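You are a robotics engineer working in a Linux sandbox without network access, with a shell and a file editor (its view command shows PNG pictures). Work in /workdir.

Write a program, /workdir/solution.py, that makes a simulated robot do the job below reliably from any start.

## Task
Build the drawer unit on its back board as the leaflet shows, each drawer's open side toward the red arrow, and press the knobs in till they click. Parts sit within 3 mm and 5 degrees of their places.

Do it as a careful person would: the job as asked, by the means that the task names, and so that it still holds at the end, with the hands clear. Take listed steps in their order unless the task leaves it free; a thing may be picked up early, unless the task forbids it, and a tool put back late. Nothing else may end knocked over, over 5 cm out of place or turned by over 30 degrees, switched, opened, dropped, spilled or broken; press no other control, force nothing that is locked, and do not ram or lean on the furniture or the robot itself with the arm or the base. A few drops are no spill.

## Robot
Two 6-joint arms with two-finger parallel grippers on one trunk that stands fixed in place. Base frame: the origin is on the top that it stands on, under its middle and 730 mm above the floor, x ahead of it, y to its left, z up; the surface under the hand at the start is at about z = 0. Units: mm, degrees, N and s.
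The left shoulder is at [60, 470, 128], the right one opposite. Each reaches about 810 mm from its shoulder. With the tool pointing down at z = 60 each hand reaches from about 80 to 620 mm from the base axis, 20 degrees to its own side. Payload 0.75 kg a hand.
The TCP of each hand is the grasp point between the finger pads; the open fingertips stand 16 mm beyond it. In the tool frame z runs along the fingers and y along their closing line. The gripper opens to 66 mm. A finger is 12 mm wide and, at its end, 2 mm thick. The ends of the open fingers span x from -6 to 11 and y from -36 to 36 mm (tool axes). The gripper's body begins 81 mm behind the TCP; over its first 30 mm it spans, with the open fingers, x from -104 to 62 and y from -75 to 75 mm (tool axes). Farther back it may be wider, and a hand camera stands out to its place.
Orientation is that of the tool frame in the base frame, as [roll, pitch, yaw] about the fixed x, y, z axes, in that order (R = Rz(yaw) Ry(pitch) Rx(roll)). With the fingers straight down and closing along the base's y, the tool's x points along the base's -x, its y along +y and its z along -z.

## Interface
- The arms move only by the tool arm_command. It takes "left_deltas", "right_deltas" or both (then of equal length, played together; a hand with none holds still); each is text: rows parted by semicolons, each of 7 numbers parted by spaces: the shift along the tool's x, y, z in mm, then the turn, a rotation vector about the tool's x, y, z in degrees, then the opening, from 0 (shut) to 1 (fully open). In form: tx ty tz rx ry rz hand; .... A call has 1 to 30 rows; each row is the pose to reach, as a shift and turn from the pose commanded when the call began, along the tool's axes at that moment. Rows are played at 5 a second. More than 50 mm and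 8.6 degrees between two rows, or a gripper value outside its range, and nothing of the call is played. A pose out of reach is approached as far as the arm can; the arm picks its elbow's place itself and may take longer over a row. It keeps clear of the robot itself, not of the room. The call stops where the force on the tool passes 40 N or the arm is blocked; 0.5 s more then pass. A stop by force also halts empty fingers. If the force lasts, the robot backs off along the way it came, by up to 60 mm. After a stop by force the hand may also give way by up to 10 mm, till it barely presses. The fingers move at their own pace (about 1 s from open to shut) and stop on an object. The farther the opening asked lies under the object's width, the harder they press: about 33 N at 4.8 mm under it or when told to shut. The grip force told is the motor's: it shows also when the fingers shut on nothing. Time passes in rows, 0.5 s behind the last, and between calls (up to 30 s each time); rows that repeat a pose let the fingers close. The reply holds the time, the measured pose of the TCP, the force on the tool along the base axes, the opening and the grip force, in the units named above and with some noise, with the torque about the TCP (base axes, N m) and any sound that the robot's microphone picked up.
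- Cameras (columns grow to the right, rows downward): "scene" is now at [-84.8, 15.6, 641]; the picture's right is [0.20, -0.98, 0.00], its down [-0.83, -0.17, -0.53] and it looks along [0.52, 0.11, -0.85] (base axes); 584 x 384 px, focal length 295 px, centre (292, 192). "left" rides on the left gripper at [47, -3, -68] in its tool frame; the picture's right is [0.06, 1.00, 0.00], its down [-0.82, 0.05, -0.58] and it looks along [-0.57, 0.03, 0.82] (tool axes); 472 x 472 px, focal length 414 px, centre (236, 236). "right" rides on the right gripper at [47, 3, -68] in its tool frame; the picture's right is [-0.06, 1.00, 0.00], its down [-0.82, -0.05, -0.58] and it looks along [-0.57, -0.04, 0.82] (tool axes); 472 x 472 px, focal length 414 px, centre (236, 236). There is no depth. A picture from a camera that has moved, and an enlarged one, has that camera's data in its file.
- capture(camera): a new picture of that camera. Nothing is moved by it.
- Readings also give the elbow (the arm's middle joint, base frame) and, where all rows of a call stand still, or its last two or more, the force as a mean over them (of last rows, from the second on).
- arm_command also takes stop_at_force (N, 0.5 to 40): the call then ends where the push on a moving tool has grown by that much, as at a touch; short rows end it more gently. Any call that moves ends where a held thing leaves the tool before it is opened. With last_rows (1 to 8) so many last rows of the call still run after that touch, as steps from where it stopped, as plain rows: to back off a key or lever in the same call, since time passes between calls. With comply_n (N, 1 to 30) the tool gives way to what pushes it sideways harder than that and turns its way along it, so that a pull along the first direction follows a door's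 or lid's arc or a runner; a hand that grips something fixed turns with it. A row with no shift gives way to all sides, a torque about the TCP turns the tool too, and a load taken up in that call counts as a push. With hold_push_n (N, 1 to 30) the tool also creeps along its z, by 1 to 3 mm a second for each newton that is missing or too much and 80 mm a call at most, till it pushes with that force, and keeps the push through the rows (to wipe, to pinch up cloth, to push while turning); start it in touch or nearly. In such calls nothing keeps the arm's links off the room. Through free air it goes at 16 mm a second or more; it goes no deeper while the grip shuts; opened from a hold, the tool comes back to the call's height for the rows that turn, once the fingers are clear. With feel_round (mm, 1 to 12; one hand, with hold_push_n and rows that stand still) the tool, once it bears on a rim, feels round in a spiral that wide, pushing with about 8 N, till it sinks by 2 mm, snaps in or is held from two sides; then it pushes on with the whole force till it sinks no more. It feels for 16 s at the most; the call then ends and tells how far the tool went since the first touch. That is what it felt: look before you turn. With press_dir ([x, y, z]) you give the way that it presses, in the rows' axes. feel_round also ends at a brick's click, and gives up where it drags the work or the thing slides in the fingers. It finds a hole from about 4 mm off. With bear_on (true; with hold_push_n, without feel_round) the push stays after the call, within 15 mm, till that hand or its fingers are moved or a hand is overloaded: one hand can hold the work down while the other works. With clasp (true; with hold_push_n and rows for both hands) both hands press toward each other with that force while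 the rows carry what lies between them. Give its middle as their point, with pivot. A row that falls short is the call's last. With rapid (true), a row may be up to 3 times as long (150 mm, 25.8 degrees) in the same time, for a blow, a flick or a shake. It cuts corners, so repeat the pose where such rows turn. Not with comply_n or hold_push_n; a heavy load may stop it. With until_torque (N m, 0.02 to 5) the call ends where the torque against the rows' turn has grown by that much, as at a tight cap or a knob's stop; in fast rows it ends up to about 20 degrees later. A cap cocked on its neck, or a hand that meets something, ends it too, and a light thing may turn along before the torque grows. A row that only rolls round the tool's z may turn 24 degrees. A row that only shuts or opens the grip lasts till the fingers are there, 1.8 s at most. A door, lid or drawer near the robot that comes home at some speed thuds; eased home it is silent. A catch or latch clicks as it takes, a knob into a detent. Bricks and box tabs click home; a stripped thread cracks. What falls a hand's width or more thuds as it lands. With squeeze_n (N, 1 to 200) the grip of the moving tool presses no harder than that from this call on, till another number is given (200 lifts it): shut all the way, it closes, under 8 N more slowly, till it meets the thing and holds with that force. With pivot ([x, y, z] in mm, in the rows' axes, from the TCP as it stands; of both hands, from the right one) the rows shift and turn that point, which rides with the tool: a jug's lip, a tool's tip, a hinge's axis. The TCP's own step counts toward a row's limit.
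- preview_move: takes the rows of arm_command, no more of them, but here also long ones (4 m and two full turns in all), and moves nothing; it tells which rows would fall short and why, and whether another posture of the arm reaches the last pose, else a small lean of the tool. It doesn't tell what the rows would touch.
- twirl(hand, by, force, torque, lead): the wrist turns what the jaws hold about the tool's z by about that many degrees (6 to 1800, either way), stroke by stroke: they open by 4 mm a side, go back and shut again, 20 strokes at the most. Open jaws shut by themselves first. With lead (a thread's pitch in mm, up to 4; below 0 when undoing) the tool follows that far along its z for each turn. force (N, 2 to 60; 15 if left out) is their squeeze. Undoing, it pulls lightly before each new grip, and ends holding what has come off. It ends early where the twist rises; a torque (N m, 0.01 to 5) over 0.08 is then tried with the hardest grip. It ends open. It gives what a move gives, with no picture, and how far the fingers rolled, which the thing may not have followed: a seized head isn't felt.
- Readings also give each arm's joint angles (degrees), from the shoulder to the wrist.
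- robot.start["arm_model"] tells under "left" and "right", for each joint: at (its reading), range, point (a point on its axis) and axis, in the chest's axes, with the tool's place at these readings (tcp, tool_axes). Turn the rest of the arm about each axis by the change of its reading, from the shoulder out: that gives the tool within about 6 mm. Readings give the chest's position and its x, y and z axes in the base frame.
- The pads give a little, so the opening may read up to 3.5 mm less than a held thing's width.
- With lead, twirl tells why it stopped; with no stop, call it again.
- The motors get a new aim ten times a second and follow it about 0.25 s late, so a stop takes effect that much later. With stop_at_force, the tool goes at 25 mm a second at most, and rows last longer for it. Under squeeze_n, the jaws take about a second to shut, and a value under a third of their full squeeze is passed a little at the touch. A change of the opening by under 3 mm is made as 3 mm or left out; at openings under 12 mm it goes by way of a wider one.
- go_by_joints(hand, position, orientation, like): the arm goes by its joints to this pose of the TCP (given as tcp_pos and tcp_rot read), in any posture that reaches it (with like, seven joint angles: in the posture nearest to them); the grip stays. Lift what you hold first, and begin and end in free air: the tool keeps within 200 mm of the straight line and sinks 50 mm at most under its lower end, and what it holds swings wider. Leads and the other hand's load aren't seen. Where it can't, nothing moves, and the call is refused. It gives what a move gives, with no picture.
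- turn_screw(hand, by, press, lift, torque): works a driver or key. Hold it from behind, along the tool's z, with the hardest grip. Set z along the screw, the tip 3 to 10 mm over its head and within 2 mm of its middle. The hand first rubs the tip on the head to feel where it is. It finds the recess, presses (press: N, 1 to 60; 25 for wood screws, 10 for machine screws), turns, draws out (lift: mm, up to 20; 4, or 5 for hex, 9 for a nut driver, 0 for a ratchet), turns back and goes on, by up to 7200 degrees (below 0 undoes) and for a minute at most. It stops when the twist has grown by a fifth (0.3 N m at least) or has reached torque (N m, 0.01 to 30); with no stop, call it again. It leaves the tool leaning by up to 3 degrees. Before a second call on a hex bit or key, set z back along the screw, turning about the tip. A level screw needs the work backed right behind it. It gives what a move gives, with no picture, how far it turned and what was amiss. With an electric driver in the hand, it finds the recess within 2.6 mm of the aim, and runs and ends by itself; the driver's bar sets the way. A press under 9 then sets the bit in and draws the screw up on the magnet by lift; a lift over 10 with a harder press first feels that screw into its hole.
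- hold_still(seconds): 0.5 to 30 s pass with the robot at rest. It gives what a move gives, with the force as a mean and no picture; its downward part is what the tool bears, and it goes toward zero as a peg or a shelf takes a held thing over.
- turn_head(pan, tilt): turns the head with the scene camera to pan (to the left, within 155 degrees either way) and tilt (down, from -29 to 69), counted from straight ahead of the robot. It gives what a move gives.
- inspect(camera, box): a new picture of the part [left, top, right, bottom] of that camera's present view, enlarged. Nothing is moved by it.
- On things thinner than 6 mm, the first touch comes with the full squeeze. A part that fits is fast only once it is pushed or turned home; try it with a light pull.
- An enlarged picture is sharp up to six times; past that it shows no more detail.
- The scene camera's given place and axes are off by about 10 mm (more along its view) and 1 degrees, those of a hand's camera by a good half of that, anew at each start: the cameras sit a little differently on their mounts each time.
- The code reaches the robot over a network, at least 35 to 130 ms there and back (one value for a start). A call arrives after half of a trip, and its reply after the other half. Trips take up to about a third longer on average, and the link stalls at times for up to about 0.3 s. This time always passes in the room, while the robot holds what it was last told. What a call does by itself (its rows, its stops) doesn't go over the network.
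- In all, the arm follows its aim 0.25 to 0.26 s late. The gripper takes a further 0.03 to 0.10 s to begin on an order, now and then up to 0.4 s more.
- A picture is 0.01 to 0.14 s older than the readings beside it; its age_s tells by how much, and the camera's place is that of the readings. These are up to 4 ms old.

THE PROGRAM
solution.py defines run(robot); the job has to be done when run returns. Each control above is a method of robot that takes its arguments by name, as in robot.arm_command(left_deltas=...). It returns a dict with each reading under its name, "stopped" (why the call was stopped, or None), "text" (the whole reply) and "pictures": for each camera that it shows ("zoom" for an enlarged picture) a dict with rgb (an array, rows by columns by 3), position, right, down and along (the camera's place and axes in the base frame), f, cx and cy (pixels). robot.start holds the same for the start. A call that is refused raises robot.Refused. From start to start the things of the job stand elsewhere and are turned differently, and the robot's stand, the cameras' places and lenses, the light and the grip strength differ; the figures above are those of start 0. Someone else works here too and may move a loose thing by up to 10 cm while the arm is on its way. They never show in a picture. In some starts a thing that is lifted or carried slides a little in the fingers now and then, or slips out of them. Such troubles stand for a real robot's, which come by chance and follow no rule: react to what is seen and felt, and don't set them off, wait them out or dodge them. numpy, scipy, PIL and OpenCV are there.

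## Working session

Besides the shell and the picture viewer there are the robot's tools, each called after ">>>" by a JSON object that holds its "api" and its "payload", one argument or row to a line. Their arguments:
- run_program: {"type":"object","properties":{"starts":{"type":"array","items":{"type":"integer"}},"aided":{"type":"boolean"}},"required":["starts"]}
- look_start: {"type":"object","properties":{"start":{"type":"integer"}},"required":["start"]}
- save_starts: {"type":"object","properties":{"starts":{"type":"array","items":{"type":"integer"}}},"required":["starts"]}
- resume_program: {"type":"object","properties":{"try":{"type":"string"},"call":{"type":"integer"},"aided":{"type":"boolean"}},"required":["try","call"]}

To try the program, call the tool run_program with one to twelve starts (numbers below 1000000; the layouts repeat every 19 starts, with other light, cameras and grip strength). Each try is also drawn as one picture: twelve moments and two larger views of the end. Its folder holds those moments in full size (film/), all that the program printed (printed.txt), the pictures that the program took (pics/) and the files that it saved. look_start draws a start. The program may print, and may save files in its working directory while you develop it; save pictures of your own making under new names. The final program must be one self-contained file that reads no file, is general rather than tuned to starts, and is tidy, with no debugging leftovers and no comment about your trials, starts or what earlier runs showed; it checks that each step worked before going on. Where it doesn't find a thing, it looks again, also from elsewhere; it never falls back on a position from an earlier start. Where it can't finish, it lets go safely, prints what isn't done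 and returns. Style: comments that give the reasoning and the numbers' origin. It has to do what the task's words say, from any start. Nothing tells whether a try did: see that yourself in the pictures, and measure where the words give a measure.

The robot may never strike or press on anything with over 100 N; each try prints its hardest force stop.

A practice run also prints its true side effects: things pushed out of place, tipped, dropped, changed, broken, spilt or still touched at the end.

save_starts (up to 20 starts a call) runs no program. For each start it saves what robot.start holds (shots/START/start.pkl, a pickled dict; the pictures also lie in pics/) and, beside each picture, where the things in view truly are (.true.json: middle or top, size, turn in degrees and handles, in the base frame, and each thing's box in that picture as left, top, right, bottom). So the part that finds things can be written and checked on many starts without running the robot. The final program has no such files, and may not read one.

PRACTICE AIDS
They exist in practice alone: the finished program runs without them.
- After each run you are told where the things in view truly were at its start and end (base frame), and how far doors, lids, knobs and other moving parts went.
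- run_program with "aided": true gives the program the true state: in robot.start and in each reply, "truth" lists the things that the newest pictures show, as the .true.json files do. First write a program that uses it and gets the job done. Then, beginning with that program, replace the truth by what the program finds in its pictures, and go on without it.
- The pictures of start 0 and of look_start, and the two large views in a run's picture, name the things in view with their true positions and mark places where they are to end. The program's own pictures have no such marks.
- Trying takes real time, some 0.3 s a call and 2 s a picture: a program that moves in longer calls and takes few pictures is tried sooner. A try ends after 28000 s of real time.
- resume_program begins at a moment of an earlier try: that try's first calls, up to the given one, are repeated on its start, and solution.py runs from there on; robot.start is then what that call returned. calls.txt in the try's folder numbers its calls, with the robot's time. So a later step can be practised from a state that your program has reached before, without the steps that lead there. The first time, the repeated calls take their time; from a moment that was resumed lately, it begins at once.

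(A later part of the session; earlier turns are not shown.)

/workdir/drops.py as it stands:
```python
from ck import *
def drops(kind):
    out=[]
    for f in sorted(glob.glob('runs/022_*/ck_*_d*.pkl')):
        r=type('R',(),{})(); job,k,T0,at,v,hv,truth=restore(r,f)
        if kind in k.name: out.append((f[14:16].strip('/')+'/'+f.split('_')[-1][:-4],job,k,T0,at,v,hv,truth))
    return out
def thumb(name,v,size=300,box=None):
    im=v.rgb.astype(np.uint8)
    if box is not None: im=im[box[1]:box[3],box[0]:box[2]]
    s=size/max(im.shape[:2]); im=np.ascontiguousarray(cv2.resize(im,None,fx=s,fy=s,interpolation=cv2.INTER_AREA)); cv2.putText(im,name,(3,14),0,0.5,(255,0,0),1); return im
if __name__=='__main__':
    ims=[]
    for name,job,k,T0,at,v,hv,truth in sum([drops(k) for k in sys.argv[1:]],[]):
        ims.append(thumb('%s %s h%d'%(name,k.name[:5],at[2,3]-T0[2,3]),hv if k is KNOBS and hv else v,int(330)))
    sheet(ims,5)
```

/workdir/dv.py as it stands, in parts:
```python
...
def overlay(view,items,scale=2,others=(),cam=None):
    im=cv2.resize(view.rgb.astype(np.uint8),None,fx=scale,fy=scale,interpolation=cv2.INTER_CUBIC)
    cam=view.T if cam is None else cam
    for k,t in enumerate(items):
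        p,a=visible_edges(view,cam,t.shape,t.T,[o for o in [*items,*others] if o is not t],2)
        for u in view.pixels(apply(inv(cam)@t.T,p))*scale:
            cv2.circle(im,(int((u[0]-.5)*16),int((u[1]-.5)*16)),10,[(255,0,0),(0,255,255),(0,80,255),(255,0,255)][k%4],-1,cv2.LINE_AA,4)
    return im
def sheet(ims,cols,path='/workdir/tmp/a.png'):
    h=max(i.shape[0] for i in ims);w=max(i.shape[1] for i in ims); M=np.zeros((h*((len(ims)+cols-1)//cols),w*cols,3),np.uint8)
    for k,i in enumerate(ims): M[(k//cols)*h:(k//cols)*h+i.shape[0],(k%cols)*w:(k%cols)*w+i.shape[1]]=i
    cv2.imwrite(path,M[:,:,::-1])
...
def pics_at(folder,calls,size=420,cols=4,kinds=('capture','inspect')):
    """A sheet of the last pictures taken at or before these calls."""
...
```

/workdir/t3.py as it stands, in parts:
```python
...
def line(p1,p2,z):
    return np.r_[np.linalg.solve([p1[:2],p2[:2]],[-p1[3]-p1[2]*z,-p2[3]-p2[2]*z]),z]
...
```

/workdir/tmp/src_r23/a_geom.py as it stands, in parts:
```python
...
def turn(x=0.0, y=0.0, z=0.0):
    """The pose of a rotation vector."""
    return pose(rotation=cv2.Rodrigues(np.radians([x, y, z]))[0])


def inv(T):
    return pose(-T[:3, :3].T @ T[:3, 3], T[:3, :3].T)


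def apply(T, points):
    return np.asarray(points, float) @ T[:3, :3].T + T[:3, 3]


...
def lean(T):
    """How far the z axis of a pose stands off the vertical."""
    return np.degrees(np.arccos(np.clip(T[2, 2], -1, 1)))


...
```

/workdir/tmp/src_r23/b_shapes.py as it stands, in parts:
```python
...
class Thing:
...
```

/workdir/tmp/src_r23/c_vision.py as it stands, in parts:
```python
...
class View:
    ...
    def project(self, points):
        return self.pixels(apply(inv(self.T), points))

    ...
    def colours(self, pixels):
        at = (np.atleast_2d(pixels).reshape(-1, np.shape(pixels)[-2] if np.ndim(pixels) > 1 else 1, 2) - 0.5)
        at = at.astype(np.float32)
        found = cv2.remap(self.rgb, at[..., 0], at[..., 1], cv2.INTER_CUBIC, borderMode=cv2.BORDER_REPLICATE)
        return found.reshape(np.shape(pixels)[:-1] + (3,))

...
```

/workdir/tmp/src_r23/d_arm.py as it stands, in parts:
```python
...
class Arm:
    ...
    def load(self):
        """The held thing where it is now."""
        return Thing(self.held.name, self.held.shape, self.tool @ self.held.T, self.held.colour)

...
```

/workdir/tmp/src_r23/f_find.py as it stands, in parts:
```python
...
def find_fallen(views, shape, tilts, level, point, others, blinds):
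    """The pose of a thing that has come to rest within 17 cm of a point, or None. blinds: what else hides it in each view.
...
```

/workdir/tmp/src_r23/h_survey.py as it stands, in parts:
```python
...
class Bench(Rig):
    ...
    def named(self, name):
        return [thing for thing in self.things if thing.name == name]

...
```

View /workdir/runs/023_start20/film.png

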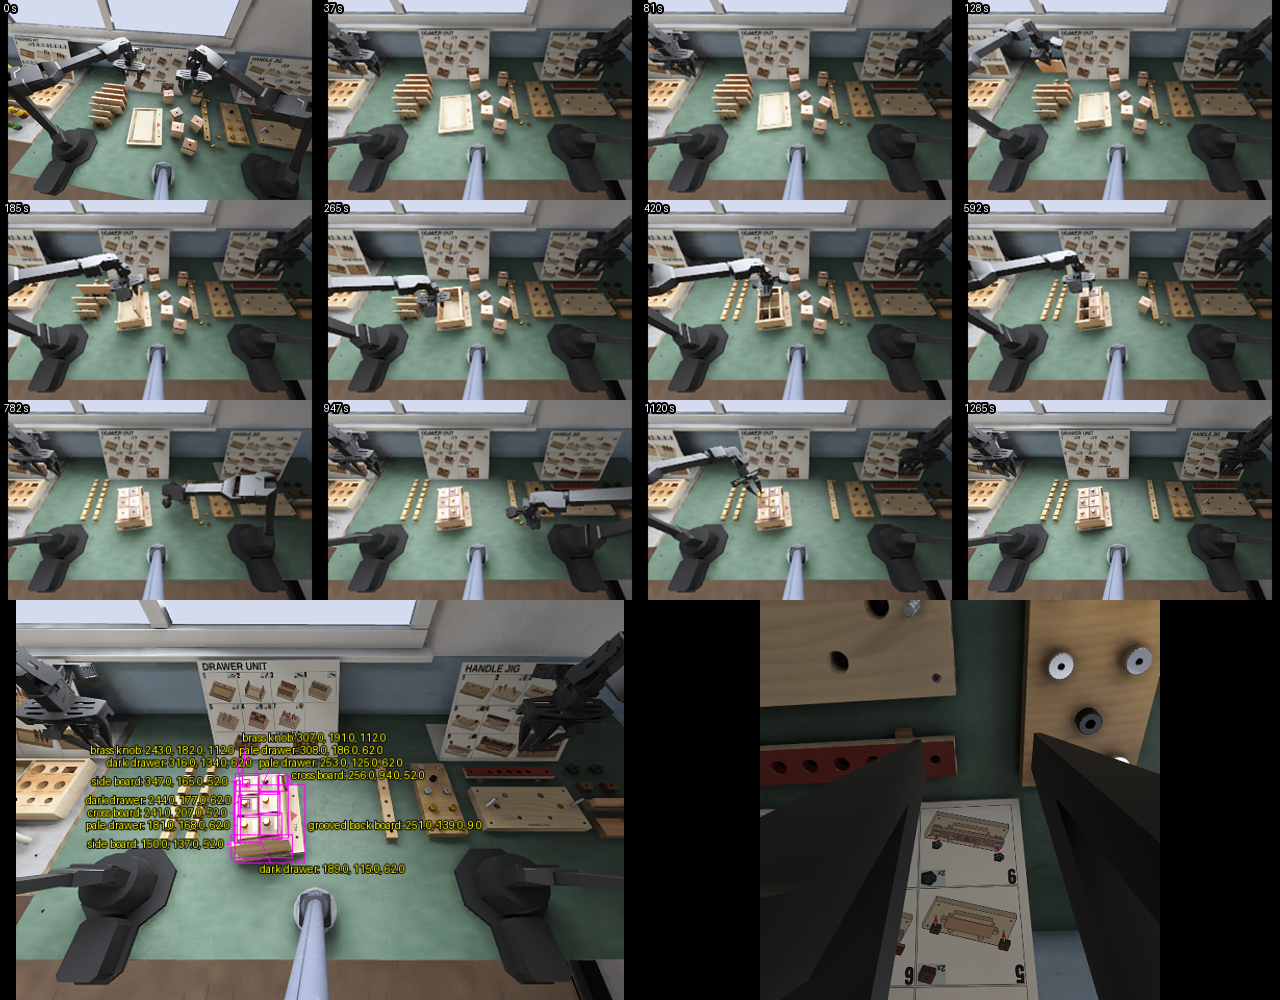

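```bash
cd /workdir && cat sn.py; grep -n "" runs/023_start33/notes.txt | sed -n '/checkpoint s2/,$p' | grep -v "  measure\|  held\|again" | cut -c1-170 | head -90
```

```text
import sys,re,glob
# nt.py run start from to [kinds]: compact notes
f=glob.glob('runs/%03d_start%s/notes.txt'%(int(sys.argv[1]),sys.argv[2]))[0]
L=open(f).read().split('\n'); a=sys.argv[3] if len(sys.argv)>3 else ''; b=sys.argv[4] if len(sys.argv)>4 and sys.argv[4] else 'Traceback'
keep=sys.argv[5].split(',') if len(sys.argv)>5 else None
on=False
for l in L:
    if a in l: on=True
    if on and b in l: break
    if not on or (keep and not any(l.strip().startswith(k) for k in keep)): continue
    if l.strip().startswith('measure') and not (keep and 'measure' in keep and 'X' in keep):
        m=re.findall(r'\[([^\]]*)\]',l); h=list(map(int,m[1].split())); e=list(map(int,m[2].split()))
        l='  m '+' '.join('%d/%d'%p for p in zip(h,e))+(' |'+' '.join(m[3].split()[-6:]) if len(m)>3 else '')
    l=re.sub(r'(-?\d+\.\d)\d',r'\1',re.sub(r'(?<=\S) +',' ',l)).replace('array','').replace('[ ','[').replace(' ]',']')
    print(l[:170])
189:checkpoint s2 after call 137 t 203.20
190:plan cross board None 0.00 ('left', array([384.7 , 325.56,   8.  ]), 0, 12, False) t 203.20 call 137
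197:  at grip [ 0.1  -1.42  1.    0.31  0.1   0.14]
198:  width 11.40
206:  lean [-0.07] [262] [276]
207:  lean [-0.1] [175] [192]
208:insert cross board [(0, 0), (0, 0)] t 219.00
215:  played [ -1.08   0.85  85.59 -11.89   3.44   0.93] [  8.9 -14.8   2. ]
219:  off [ -0.84  -1.04  85.71 -12.24   2.73   1.04]
220:  played [ 0.49  1.55 76.34 -0.01 -0.11 -0.06] [ 5.6 -8.3  1.1]
224:  off [-1.04  0.09 76.52 -0.13  1.37  0.  ]
225:  played [ 0.13  1.15 64.66  0.29 -0.07 -0.08] [0.5 0.5 3.1]
233:  off [-0.7  -0.19 64.75  0.37  0.18  0.02]
234:  lean [-0.1] [66] [81]
235:  lean [0.02] [176] [188]
236:  depths [2.9  4.18]
237:  played [ 1.27  1.15 44.08 -0.19 -0.16 -0.13] [ 0.8 -2.1  5.3]
245:  off [-1.3  -0.37 44.23  0.15  0.77 -0.02]
246:  lean [2.75] [60] [69]
247:  lean [-0.08] [174] [186]
248:  depths [0.07 4.86]
249:  played [-0.19  1.63 38.56  0.29  0.04 -0.04] [-0.1  2.   1. ]
253:  off [ 0.4   0.52 40.09  0.56 -0.59 -0.04]
254:  lean [5.54] [37] [39]
255:  lean [-0.] [179] [192]
256:  depths [0.02 3.11]
257:  played [ 0.51  0.87 35.74 -0.08  0.06  0.09] [ 0.7 -1.6  3.4]
265:  off [ 0.36 -0.04 35.83  0.18 -0.27  0.07]
266:  lean [4.59] [34] [34]
267:  lean [-0.04] [177] [194]
268:  depths [0.99 3.16]
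269:  played [-0.35  1.05 23.65  0.14  0.09  0.12] [ 1.1 -1.4  2.7]
273:  off [-0.47 -0.61 22.    0.36  0.45  0.55]
274:  lean [3.31] [26] [34]
275:  lean [4.51] [175] [193]
276:  depths [3.03 2.23]
277:  played [-1.43 -2.67 13.52 -1.34 -0.27  0.36] [ 0.1 -2.9 24.8]
285:  off [ 1.   -3.93 14.03  0.1  -1.96  1.35]
286:  lean [1.12] [21] [26]
287:  lean [2.81] [181] [192]
288:  depths [4.5  1.82]
289:  played [ 0.75 -0.78 14.7  -0.39 -0.17  0.31] [ 2.6 -1.7  9.8]
297:  off [ 2.17 -0.05 14.26  1.27 -2.8   1.5 ]
298:  lean [8.55] [15] [15]
299:  lean [2.63] [184] [195]
300:  depths [5.67 0.68]
308:  lean [8.81] [285] [302]
309:  lean [-0.09] [166] [198]
310:straighten [ 8.81 -0.09] left
314:  lean [-0.27] [271] [273]
315:  lean [-0.1] [192] [198]
316:insert cross board [(0, 0), (0, 0)] t 339.80
323:  played [ -0.36   0.15  86.18 -12.04   3.63   1.01] [  7.8 -12.9   1.6]
327:  off [ -0.32  -1.19  86.06 -12.09   3.02   1.15]
328:  played [ 0.3   0.9  76.   -0.1   0.07  0.15] [  7.1 -10.6   2.6]
332:  off [ 0.07 -0.32 75.54  0.14  0.23 -0.  ]
333:  played [-0.16  1.17 62.31  0.33  0.08 -0.09] [-3.1  5.3 -0.9]
337:  off [-1.27 -0.01 63.14  0.51  0.28 -0.03]
338:  lean [0.11] [71] [81]
339:  lean [-0.12] [178] [191]
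340:  depths [2.11 4.9 ]
341:  played [ 0.47  1.43 43.08 -0.09 -0.01 -0.1 ] [ 2.2 -3.   3.8]
349:  off [-2.13 -0.05 43.59  0.02  1.03 -0.11]
350:  lean [2.52] [53] [67]
351:  lean [-0.04] [167] [182]
352:  depths [-0.54  5.66]
353:  played [-0.19  1.1  38.27  0.27  0.02  0.1 ] [ 2.7 -3.4  3.3]
357:  off [ 1.36 -0.2  38.93  0.47 -0.79  0.43]
358:  lean [7.02] [41] [60]
359:  lean [0.36] [185] [196]
360:  depths [4.86 1.89]
361:  played [-0.73 -0.5  24.22  0.04 -0.06  0.41] [0.8 0.1 3.8]
365:  off [ 0.21 -2.02 24.2   0.57 -1.24  0.94]
366:  lean [6.12] [22] [29]
367:  lean [2.09] [184] [193]
368:  depths [3.71 2.41]
369:  played [ 0.25 -2.22 14.14 -1.25 -0.36  0.56] [ 0.5 -1.8 26. ]
377:  off [ 1.15 -3.5  13.86  1.49 -2.    1.99]
378:  lean [1.56] [21] [26]
379:  lean [3.2] [181] [190]
380:  depths [4.65 1.57]
381:  played [ 1.98 -1.99 14.44 -0.72 -0.37  0.23] [ 6.5 -8.3 14.6]
388:TROUBLE the unit or the held part isn't where it should be t 398.30 call 240
399:drawers [(array([ 329., -193.]), -90, 'pale'), (array([ 235., -128.]), -86, 'pale'), (array([ 232., -219.]), -84, 'dark'), (array([402., -48.]), -116, 'pale'), (array
400:  lean [-0.25] [275] [282]
401:  lean [-0.1] [188] [195]
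402:insert cross board [(1, 0), (1, 0)] t 408.20
409:TROUBLE the unit or the held part isn't where it should be t 416.00 call 258
420:drawers [(array([ 329., -193.]), -90, 'pale'), (array([ 235., -128.]), -86, 'pale'), (array([ 232., -219.]), -84, 'dark'), (array([402., -48.]), -116, 'pale'), (array
421:  lean [-0.26] [274] [281]
```

```bash
cd /workdir && grep -n "" runs/023_start44/notes.txt | sed -n '/checkpoint ready/,$p' | grep -v "  measure" | cut -c1-170 | head -60
```

```text
46:checkpoint ready after call 32 t 56.50
47:draw 0.00 inf None
48:plan side board None 6.24 ('left', array([457.72, 336.58,   8.  ]), 0, 12, False) t 56.50 call 32
51:  at grip [ 0.28  2.21  1.6  -0.4  -0.24 -0.12]
52:  width 11.60
53:TROUBLE the left arm stopped: stopped in row 4 (left hand): the held thing left the tool; the commanded pose is now the measured one t 70.40 call 38
54:again unit 0.90 [0.07 0.   0.   0.   0.   0.  ]
55:again short divider 0.98 [-0.13 -0.05  0.    0.    0.    0.11]
56:again short divider 0.95 [-0.09 -0.07  0.    0.    0.    0.09]
57:again long divider 0.99 [-0.   -0.04  0.    0.    0.    0.03]
58:again cross board 0.99 [0.05 0.03 0.   0.   0.   0.02]
59:again cross board 1.00 [ 0.05 -0.02  0.    0.    0.    0.01]
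60:again side board 0.96 [ 0.12 -0.05  0.    0.    0.    0.02]
61:again drawer 0.94 [ 0.01 -0.12  0.    0.    0.    0.05]
62:again drawer 0.97 [0.24 0.11 0.   0.   0.   0.08]
63:again drawer 0.90 [ 0.04  0.08  0.    0.    0.   -0.25]
64:again drawer 0.96 [0.16 0.05 0.   0.   0.   0.07]
65:again drawer 0.95 [ 0.03  0.06  0.    0.    0.   -0.17]
66:again drawer 0.99 [0.09 0.24 0.   0.   0.   0.03]
67:  fallen [(28, np.float64(1.0)), (28, np.float64(1.0)), (28, np.float64(1.0)), (27, np.float64(1.0)), (27, np.float64(1.0)), (27, np.float64(1.0))]
68:found side board [450.76 336.71  25.99] 55.46 None
69:drawers [(array([418., -41.]), 50, 'pale'), (array([ 320., -185.]), -77, 'pale'), (array([307., -34.]), -100, 'dark'), (array([203., -77.]), -77, 'pale'), (array([111.
70:draw 0.00 inf None
71:plan side board None 6.38 ('left', array([416.67, 336.93,   8.  ]), 0, 12, False) t 79.20 call 55
74:  at grip [-0.09 -0.91  1.15  0.05 -0.04 -0.06]
75:  width 11.60
82:  held [-0.17 -0.02 -0.93 -0.18  0.15  0.03]
83:insert side board [(0, 0), (0, 0), (12, 0), (14, 0)] t 97.70
86:  held [-0.48  0.02 -0.79 -0.35 -0.05 -0.1 ]
89:  held [-0.3  -0.04 -0.91 -0.15 -0.07 -0.  ]
90:  played [ 3.43  0.31  0.64  0.   -0.39  0.2 ] [-3.2  6.3 11.9]
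93:  held [-0.41 -0.09 -0.91 -0.33  0.21 -0.05]
94:  off [-0.19  0.54  0.18  0.32  0.02 -0.03]
97:  seat True [-0.16  0.4   0.13  0.1  -0.   -0.04] False
98:checkpoint s0 after call 77 t 122.20
99:plan side board None inf None t 122.20 call 77
100:TROUBLE no side board is within reach t 122.20 call 77
101:again unit 0.89 [-0.04 -0.03  0.    0.    0.   -0.02]
102:again short divider 0.99 [-0.03  0.    0.    0.    0.   -0.01]
103:again short divider 0.95 [-0.  0.  0.  0.  0.  0.]
104:again long divider 0.99 [ 0.  0.  0.  0.  0. -0.]
105:again cross board 0.99 [ 0.01 -0.    0.    0.    0.   -0.  ]
106:again cross board 1.00 [-0.01  0.01  0.    0.    0.    0.  ]
107:again drawer 0.94 [0.01 0.   0.   0.   0.   0.  ]
108:again drawer 0.96 [-0.    0.    0.    0.    0.   -0.02]
109:again drawer 0.89 [-0.   -0.01  0.    0.    0.    0.01]
110:again drawer 0.98 [-0.  0.  0.  0.  0. -0.]
111:again drawer 0.95 [ 0.  0.  0.  0.  0. -0.]
112:again drawer 0.98 [-0.    0.01  0.    0.    0.    0.01]
113:again side board 0.89 [-0.02 -0.01 -0.02 -0.    0.11 -0.08]
114:drawers [(array([418., -41.]), 50, 'pale'), (array([ 320., -185.]), -77, 'pale'), (array([307., -34.]), -100, 'dark'), (array([203., -77.]), -77, 'pale'), (array([111
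115:plan side board None inf None t 130.70 call 93
116:TROUBLE no side board is within reach t 130.70 call 93
117:again unit 0.89 [-0.  0.  0.  0.  0.  0.]
118:again short divider 0.99 [ 0.  0.  0.  0.  0. -0.]
119:again short divider 0.95 [ 0.  0.  0.  0.  0. -0.]
120:again long divider 1.00 [ 0. -0.  0.  0.  0.  0.]
121:again cross board 0.99 [-0.  0.  0.  0.  0. -0.]
122:again cross board 1.00 [0. 0. 0. 0. 0. 0.]
123:again drawer 0.94 [-0. -0.  0.  0.  0. -0.]
```

```bash
cd /workdir && grep -n "arm_command\|capture" runs/023_start33/calls.txt | sed -n '1,3p' | cut -c1-200; python3 - <<'E'
from dv import *
log=pickle.load(open('runs/023_start33/calls.pkl','rb'))
print([(c[0],c[1][0]) for c in log if 150<c[0]<260])
E
```

```text
2:2 5.1 s arm_command
3:3 8.7 s arm_command
4:4 8.8 s capture
[(151, 'c'), (152, 'i'), (153, 'a'), (154, 'c'), (155, 'i'), (156, 'a'), (157, 'c'), (158, 'i'), (159, 'a'), (160, 'c'), (161, 'i'), (162, 'i'), (163, 'a'), (164, 'c'), (165, 'i'), (166, 'i'), (167, 'a'), (168, 'c'), (169, 'i'), (170, 'i'), (171, 'a'), (172, 'c'), (173, 'i'), (174, 'i'), (175, 'a'), (176, 'a'), (177, 'a'), (178, 'c'), (179, 'i'), (180, 'i'), (181, 'a'), (182, 'c'), (183, 'i'), (184, 'i'), (185, 'a'), (186, 'a'), (187, 'c'), (188, 'i'), (189, 'i'), (190, 'a'), (191, 'a'), (192, 'a'), (193, 'c'), (194, 'i'), (195, 'i'), (196, 'a'), (197, 'a'), (198, 'c'), (199, 'i'), (200, 'a'), (201, 'a'), (202, 'a'), (203, 'a'), (204, 'i'), (205, 'a'), (206, 'c'), (207, 'i'), (208, 'a'), (209, 'c'), (210, 'i'), (211, 'a'), (212, 'c'), (213, 'i'), (214, 'a'), (215, 'c'), (216, 'i'), (217, 'a'), (218, 'c'), (219, 'i'), (220, 'i'), (221, 'a'), (222, 'c'), (223, 'i'), (224, 'i'), (225, 'a'), (226, 'c'), (227, 'i'), (228, 'i'), (229, 'a'), (230, 'c'), (231, 'i'), (232, 'i'), (233, 'a'),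 (234, 'c'), (235, 'i'), (236, 'i'), (237, 'a'), (238, 'a'), (239, 'c'), (240, 'i'), (241, 'a'), (242, 'a'), (243, 'i'), (244, 'i'), (245, 'i'), (246, 'i'), (247, 'i'), (248, 'i'), (249, 'i'), (250, 'i'), (251, 'i'), (252, 'i'), (253, 'i'), (254, 'i'), (255, 'i'), (256, 'a'), (257, 'c'), (258, 'i'), (259, 'a')]
```

```bash
cd /workdir && python3 - <<'E'
from dv import *
sheet(pics_at('runs/023_start33',[158,161,165,169,219,223],size=440),4)
E
```

```text
(no output)
```

View /workdir/tmp/a.png

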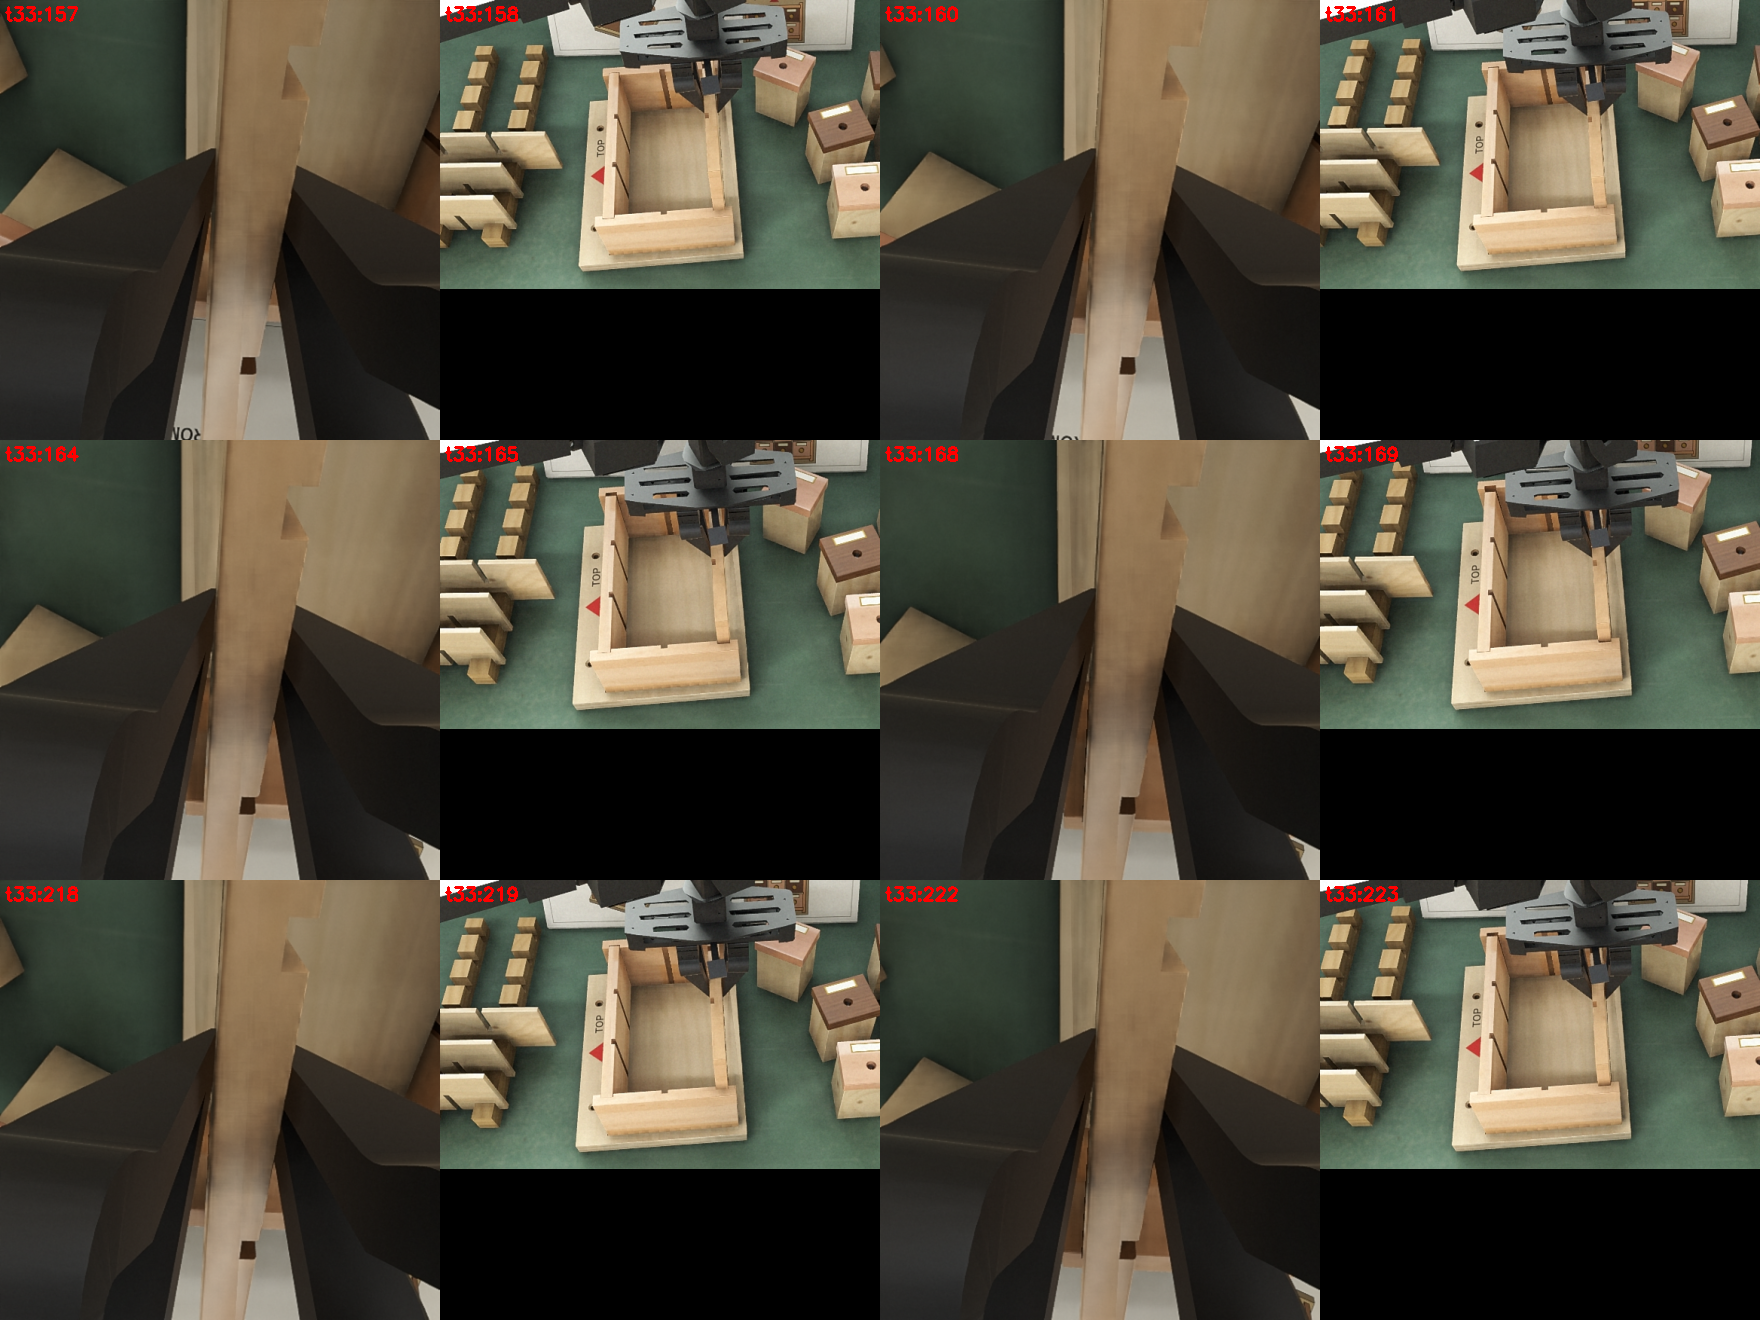

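```bash
cd /workdir && sed -n '377,412p' runs/023_start33/notes.txt | grep -v again | cut -c1-230; python3 - <<'E'
from dv import *
ims=pics_at('runs/023_start33',[240,258],size=500)+[im for im in pics_at('runs/023_start44',[54],size=500)]
sheet(ims,3)
E
```

```text
  off [ 1.15 -3.5  13.86  1.49 -2.    1.99]
  lean [1.56] [21] [26]
  lean [3.2] [181] [190]
  depths [4.65 1.57]
  played [ 1.98 -1.99 14.44 -0.72 -0.37  0.23] [ 6.5 -8.3 14.6]
  measure ['unit', 'cross board'] [  0 691   7  38] [166 887 181  93] [ 0.03 -2.87 -0.28  0.49  0.04  0.05  0.83 -3.44 -0.24 -0.15 -0.04  0.07 -0.15  0.21  0.4 ] -19
  measure ['unit', 'cross board'] [ 62 681  20  25] [168 884 155  80] [-0.04 -0.2  -0.03 -0.37  0.01 -0.79  0.81 -3.47 -0.25 -0.6  -1.42  1.35 -1.24  0.47  1.04] 0
  measure ['unit', 'cross board'] [  2 691  35  34] [168 893 165  83] [-0.17 -1.67 -0.26  0.18  0.04  0.2   0.83 -3.44 -0.24  0.4   0.05 -0.42 -0.13  0.15  0.39] -75
  measure ['unit', 'cross board'] [  0 692  23  33] [168 896 168  83] [ 0.87 -2.58 -0.05  0.96 -0.01  0.33  0.84 -3.43 -0.24  1.49  0.59 -0.65 -0.17 -1.08  0.68] -76
  measure ['unit', 'cross board'] [  0 688  38  33] [165 893 159  84] [ 0.11 -1.37  0.14 -0.03  0.01  0.04  0.83 -3.46 -0.24 -0.22 -0.04 -1.86 -0.26 -0.14  0.6 ] -78
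  measure ['unit', 'cross board'] [  2 689  26  27] [164 892 173  79] [ 0.05 -1.78  0.05  0.02  0.02  0.34  0.83 -3.45 -0.24  0.51  0.15 -0.98  0.02 -0.69 -0.2 ] -77
TROUBLE the unit or the held part isn't where it should be t 398.30 call 240
drawers [(array([ 329., -193.]), -90, 'pale'), (array([ 235., -128.]), -86, 'pale'), (array([ 232., -219.]), -84, 'dark'), (array([402., -48.]), -116, 'pale'), (array([ 314., -110.]), -72, 'dark'), (array([ 396., -184.]), -88, 'da
  lean [-0.25] [275] [282]
  lean [-0.1] [188] [195]
insert cross board [(1, 0), (1, 0)] t 408.20
  measure ['unit', 'cross board'] [  0 777  23 128] [  0 836 198 178] [-0.21 -1.97  0.22  0.78 -0.04 -0.21  0.04  0.09  0.02 -0.94 -0.29 -0.75  1.2  -0.95  0.18] 47
  measure ['unit', 'cross board'] [  0 776  36  88] [  0 835 216 181] [-0.67 -1.23 -0.76  0.73  0.17 -0.51  0.04  0.09  0.02 -2.51 -2.44  1.06  2.99  2.53  0.2 ] 38
  measure ['unit', 'cross board'] [  1 785 105 105] [ 11 841 287 166] [ 0.81  2.83 -0.47  0.32  0.01  0.18  0.04  0.09  0.02  1.32 -0.48 -0.71  2.3  -0.44  0.66] 45
  measure ['unit', 'cross board'] [  0 782  41 108] [  7 839 218 160] [ 0.03  1.49 -0.67  0.25  0.13  0.03  0.03  0.09  0.02 -0.34 -0.08 -1.47  0.77  0.85  0.51] 54
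  measure ['unit', 'cross board'] [  4 780  97  89] [ 13 833 264 177] [-1.05  1.96 -2.08  0.29  0.11  0.33  0.04  0.08  0.02  1.53 -0.32 -2.74  1.97  0.85  0.25] 41
  measure ['unit', 'cross board'] [  1 780 109  44] [ 11 832 266 182] [-0.26  1.55 -0.91  0.57  0.02 -0.2   0.04  0.09  0.02  0.51 -0.32 -1.87  2.08 -0.34 -0.28] 32
TROUBLE the unit or the held part isn't where it should be t 416.00 call 258
```

View /workdir/tmp/a.png

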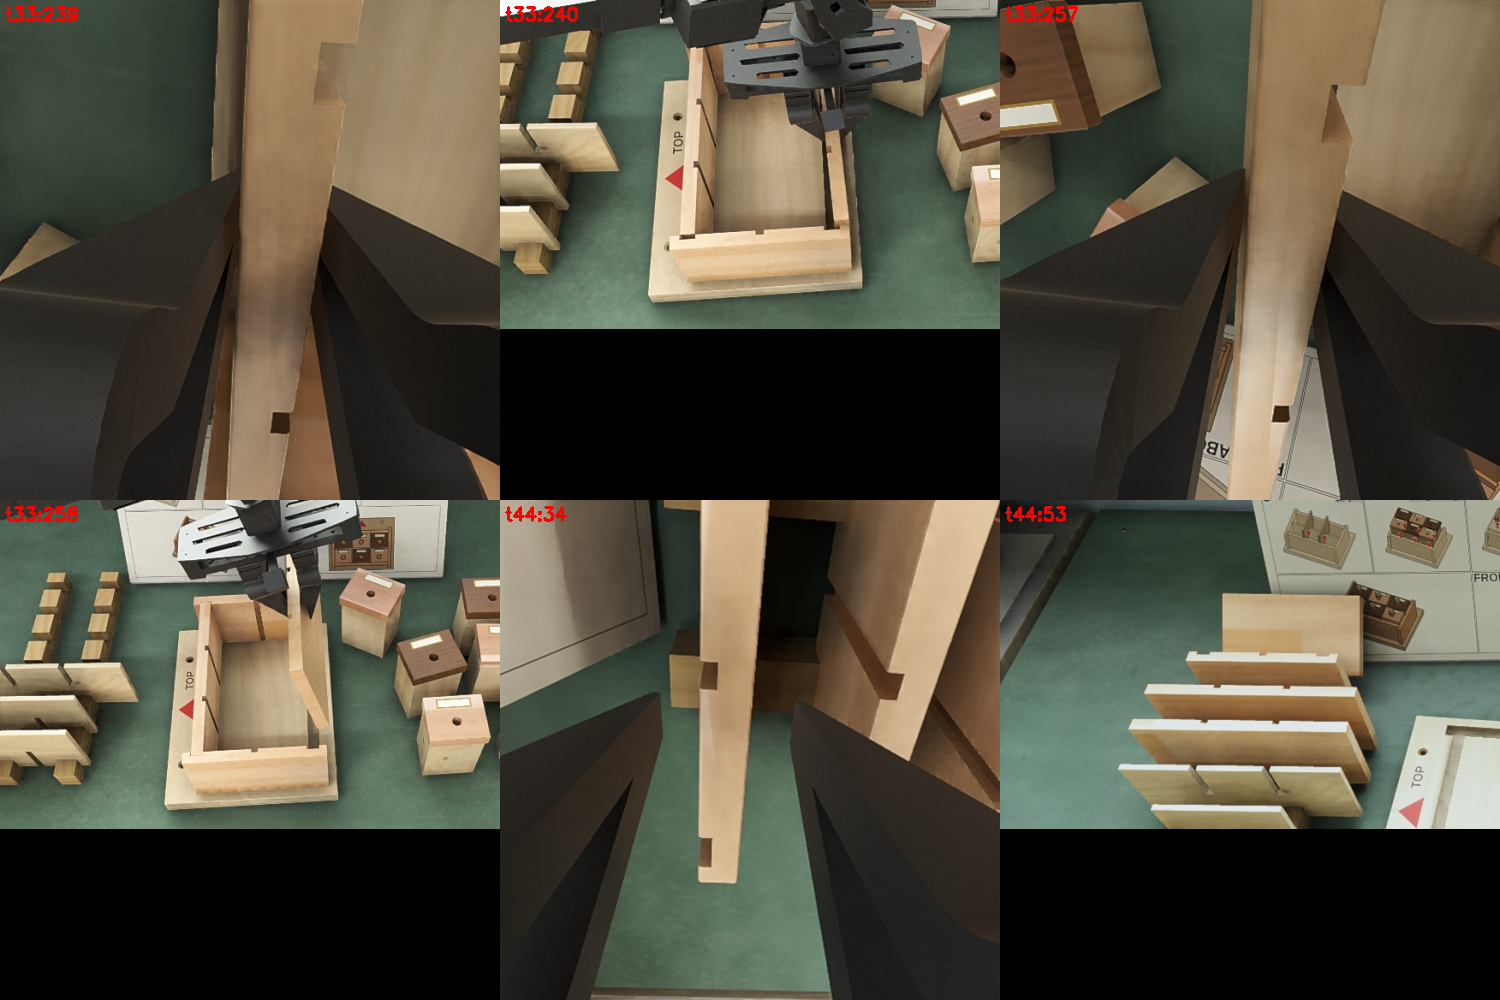

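```bash
cd /workdir && cat > t8.py <<'E'
from drops import *
import dv
dv.note=lambda *a:None
ims=[]; out=[]
for name,job,k,T0,at,v,hv,truth in sum([drops(k) for k in ('board','divider')],[]):
    views=[w for w in(v,hv) if w]
    for w in views: w.heed=1.0
    T=find_fallen(views,k.shape,[turn(x=a) for a in range(-90,91,15)],13,at[:3,3],job.things,[[],[]])
    rack=job.named('rack')[0].T
    print(name,k.name[:5],'h%d'%(at[2,3]-T0[2,3]),'from',(inv(rack)@T0)[:2,3].round(),T is not None and (apply(inv(rack)@T,[0,0,40]).round(),(inv(rack)@T)[:3,2].round(2),(inv(rack)@T)[:3,0].round(2)),flush=True)
    out.append((name,k.name,T))
    if T is None or lean(T)>8 and lean(T)<172:
        im=overlay(v,[Thing('',k.shape,T)] if T is not None else [],400/max(v.size),job.things); cv2.putText(im,name,(3,14),0,0.5,(255,0,0),1); ims.append(im)
pickle.dump(out,open('tmp/board_drops.pkl','wb'))
sheet(ims,4)
E
export OMP_NUM_THREADS=1 OPENBLAS_NUM_THREADS=1; python3 t8.py
```

```text
0/d0 side  h82 from [82.  0.] (array([ 98., -26.,  67.]), array([-0., -0.,  1.]), array([ 0.66, -0.75, -0.  ]))
14/d0 side  h83 from [82.  0.] False
15/d0 side  h105 from [82.  0.] (array([82.,  4., 48.]), array([-0.,  0.,  1.]), array([ 0.01, -1.  ,  0.  ]))
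15/d1 cross h49 from [0. 0.] (array([-0.,  1., 48.]), array([0., 0., 1.]), array([ 0., -1.,  0.]))
15/d2 cross h67 from [41. -0.] (array([71.,  1., 33.]), array([ 1.  ,  0.02, -0.  ]), array([ 0.02, -1.  ,  0.  ]))
2/d0 side  h102 from [82.  0.] (array([169.,  83.,   7.]), array([-0.3 , -0.95,  0.  ]), array([-0.95,  0.3 , -0.  ]))
26/d0 cross h85 from [41.  0.] (array([41., 11., 48.]), array([ 0., -0.,  1.]), array([ 0.01, -1.  , -0.  ]))
33/d0 cross h25 from [41.  0.] (array([42.,  1., 47.]), array([-0.,  0.,  1.]), array([-0.01, -1.  ,  0.  ]))
37/d0 side  h70 from [82.  0.] (array([137.,  -5.,  32.]), array([ 0.98, -0.2 , -0.  ]), array([-0.2 , -0.98, -0.  ]))
26/d1 long  h88 from [-41.   0.] (array([-42.,  12.,  49.]), array([-0.,  0.,  1.]), array([-0., -1.,  0.]))
26/d2 short h64 from [-123.    0.] (array([-123.,   -5.,   49.]), array([ 0., -0.,  1.]), array([-0.,  1.,  0.]))
26/d3 short h80 from [-82.   0.] (array([-22.,   1.,  30.]), array([ 1., -0., -0.]), array([0., 1., 0.]))
33/d1 long  h87 from [-41.   0.] (array([-41.,  -1.,  48.]), array([-0., -0.,  1.]), array([-0., -1., -0.]))
33/d2 short h42 from [-123.    0.] (array([-122.,   13.,   48.]), array([ 0., -0.,  1.]), array([ 0., -1., -0.]))
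33/d3 short h59 from [-82.   0.] (array([-34.,  -1.,  29.]), array([ 1.,  0., -0.]), array([-0.,  1., -0.]))
```

View /workdir/tmp/a.png

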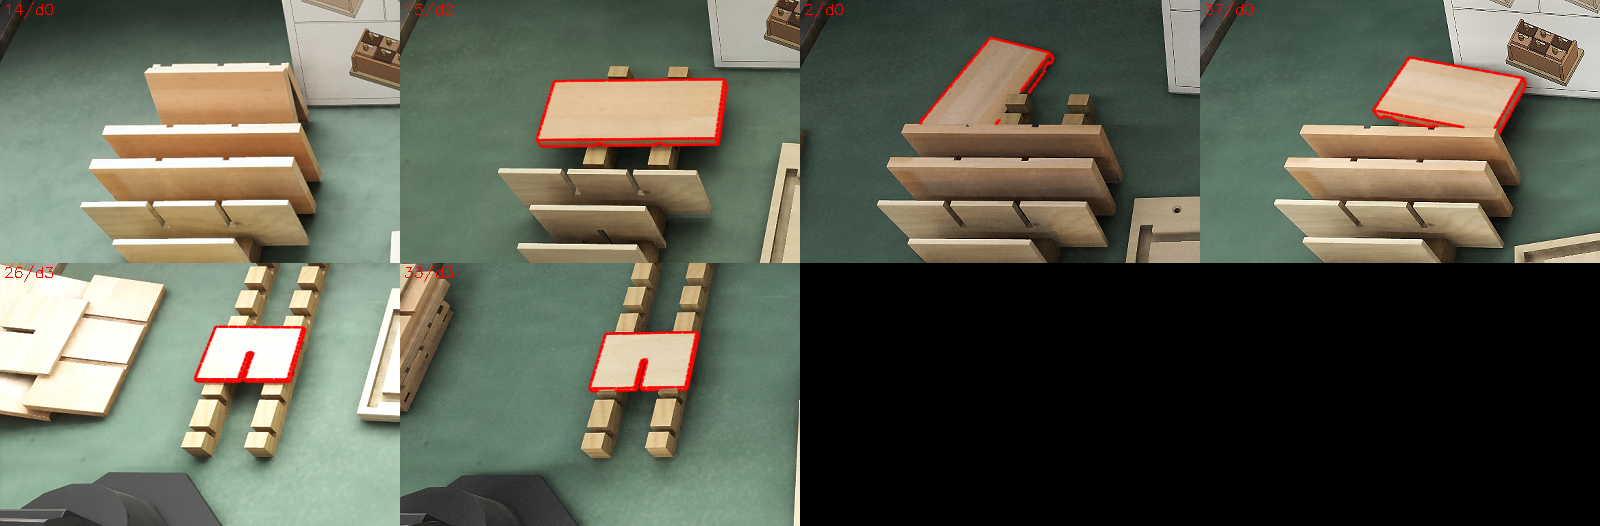

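```bash
cd /workdir && cat > t9.py <<'E'
from drops import *
ims=[]
for name,job,k,T0,at,v,hv,truth in drops('short'):
    if name in('33/d3','26/d2'):
        rack=job.named('rack')[0].T
        for w in (v,hv):
            if w is None: continue
            # top view at z=26, 3 px/mm
            X,Y=np.meshgrid(np.arange(-165,165,0.2),np.arange(55,-55,-0.4))
            P=apply(rack,np.c_[X.ravel(),Y.ravel(),26+0*X.ravel()]); px=w.project(P).reshape(*X.shape,2)
            im=np.clip(w.colours(px),0,255).astype(np.uint8).copy()
            for x in range(-160,161,10): cv2.line(im,(int((x+165)*5),128),(int((x+165)*5),136 if x%50 else 146),(255,0,0),1)
            for x in range(-123,124,41): cv2.line(im,(int((x+165)*5),100),(int((x+165)*5),175),(0,0,255),1)
            ims.append(im)
sheet(ims,1)
E
python3 t9.py
```

```text
(no output)
```

View /workdir/tmp/a.png

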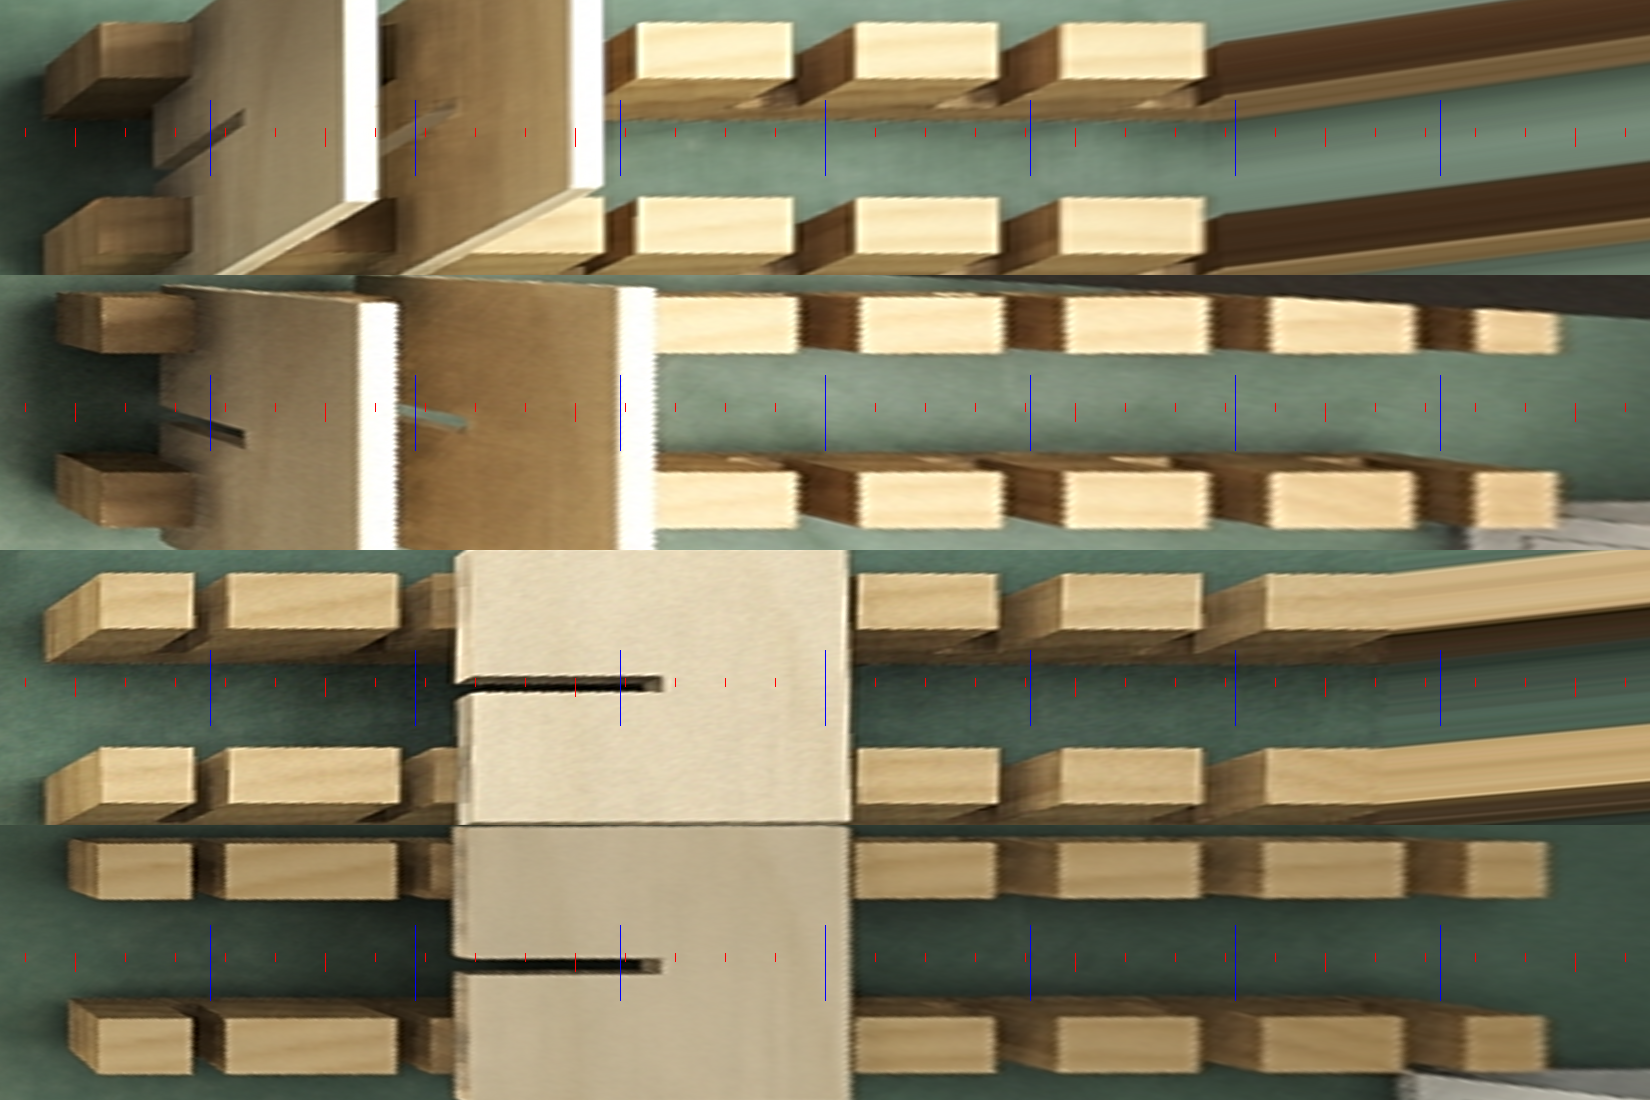

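```bash
cd /workdir && python3 - <<'E'
import pickle,glob
for f in sorted(glob.glob('runs/0[12][0-9]_*/calls.pkl')):
    if f[5:8] in('022',): continue
    try: log=pickle.load(open(f,'rb'))
    except Exception as e: continue
    for i,(n,name,k,r) in enumerate(log):
        if r.get('stopped') and 'left the tool' in r['stopped']:
            side='left' if 'left_deltas' in k else 'right'
            g=[j for j in range(i) if log[j][1]=='arm_command' and log[j][3][side+'_grip_width']>log[i-1][3].get(side+'_grip_width',0)+3]
            p0=log[g[-1]+1][3] if g else r
            print(f[5:-10],n,side,'t',r['t'],'since grip %.1f'%(r['t']-p0['t']),'from',p0[side+'_tcp_pos'],'at',r[side+'_tcp_pos'],'w',p0[side+'_grip_width'],r.get('heard'))
E
```

```text
Traceback (most recent call last):
  File "<stdin>", line 11, in <module>
KeyError: 't'
```

```bash
cd /workdir && cat > slips.py <<'E'
import pickle,glob,sys
for f in sorted(glob.glob('runs/0[0-9][0-9]_*/calls.pkl')):
    if f[5:8] in('022',) or int(f[5:8])<int(sys.argv[1]): continue
    try: log=[c for c in pickle.load(open(f,'rb')) if c[1]=='arm_command']
    except Exception as e: continue
    for i,(n,name,k,r) in enumerate(log):
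        if r.get('stopped') and 'left the tool' in r['stopped']:
            side='left' if 'left_deltas' in k else 'right'; w=side+'_grip_width'
            g=[j for j in range(i) if log[j][3][w]>log[i-1][3][w]+3]
            p0=log[g[-1]+1][3] if g else r
            print(f[5:-10],n,side,'t',r.get('t'),'calls since grip',i-g[-1]-1,'from',p0[side+'_tcp_pos'],'at',r[side+'_tcp_pos'],'w',p0[w],r.get('heard'))
E
python3 slips.py 0
```

```text
020_start20 221 left t 382.9 calls since grip 49 from [326.8, 386.5, 79.4] at [324.3, 262.2, 246.5] w 11.4 None
020_start24 522 left t 1072.3 calls since grip 196 from [331.9, 386.5, 77.4] at [210.0, 269.2, 290.8] w 11.3 thud
021_start20 429 left t 712.6 calls since grip 2 from [272.5, -139.1, 103.2] at [271.9, -138.0, 134.3] w 50.6 None
021_start20 510 right t 853.1 calls since grip 2 from [351.6, -199.6, 34.2] at [352.6, -198.5, 173.2] w 16.4 thud
021_start22 376 left t 610.2 calls since grip 2 from [413.9, -51.9, 84.7] at [407.3, -38.5, 225.2] w 50.6 thud
021_start24 105 left t 170.1 calls since grip 2 from [332.3, 386.4, 74.9] at [332.2, 387.1, 172.8] w 11.3 None
023_start44 38 left t 70.4 calls since grip 2 from [452.1, 337.9, 72.7] at [453.0, 340.8, 176.1] w 11.6 None
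023_start46 82 left t 129.6 calls since grip 2 from [410.5, 382.3, 74.6] at [410.8, 382.6, 176.1] w 11.3 None
023_start47 517 left t 945.2 calls since grip 2 from [273.6, -157.3, 101.2] at [269.8, -138.8, 233.2] w 50.6 None
```

```bash
cd /workdir && python3 - <<'E'
from dv import *
ims=[]
for n in (20,26,33,42,44,46,47,48):
    im=cv2.imread(sorted(glob.glob('runs/023_start%d/film/11_*.png'%n))[0])[:,:,::-1]
    ims.append(cv2.resize(im[40:300,:260],None,fx=1.7,fy=1.7,interpolation=cv2.INTER_CUBIC))
print(im.shape); sheet(ims,4)
E
```

```text
(400, 640, 3)
```

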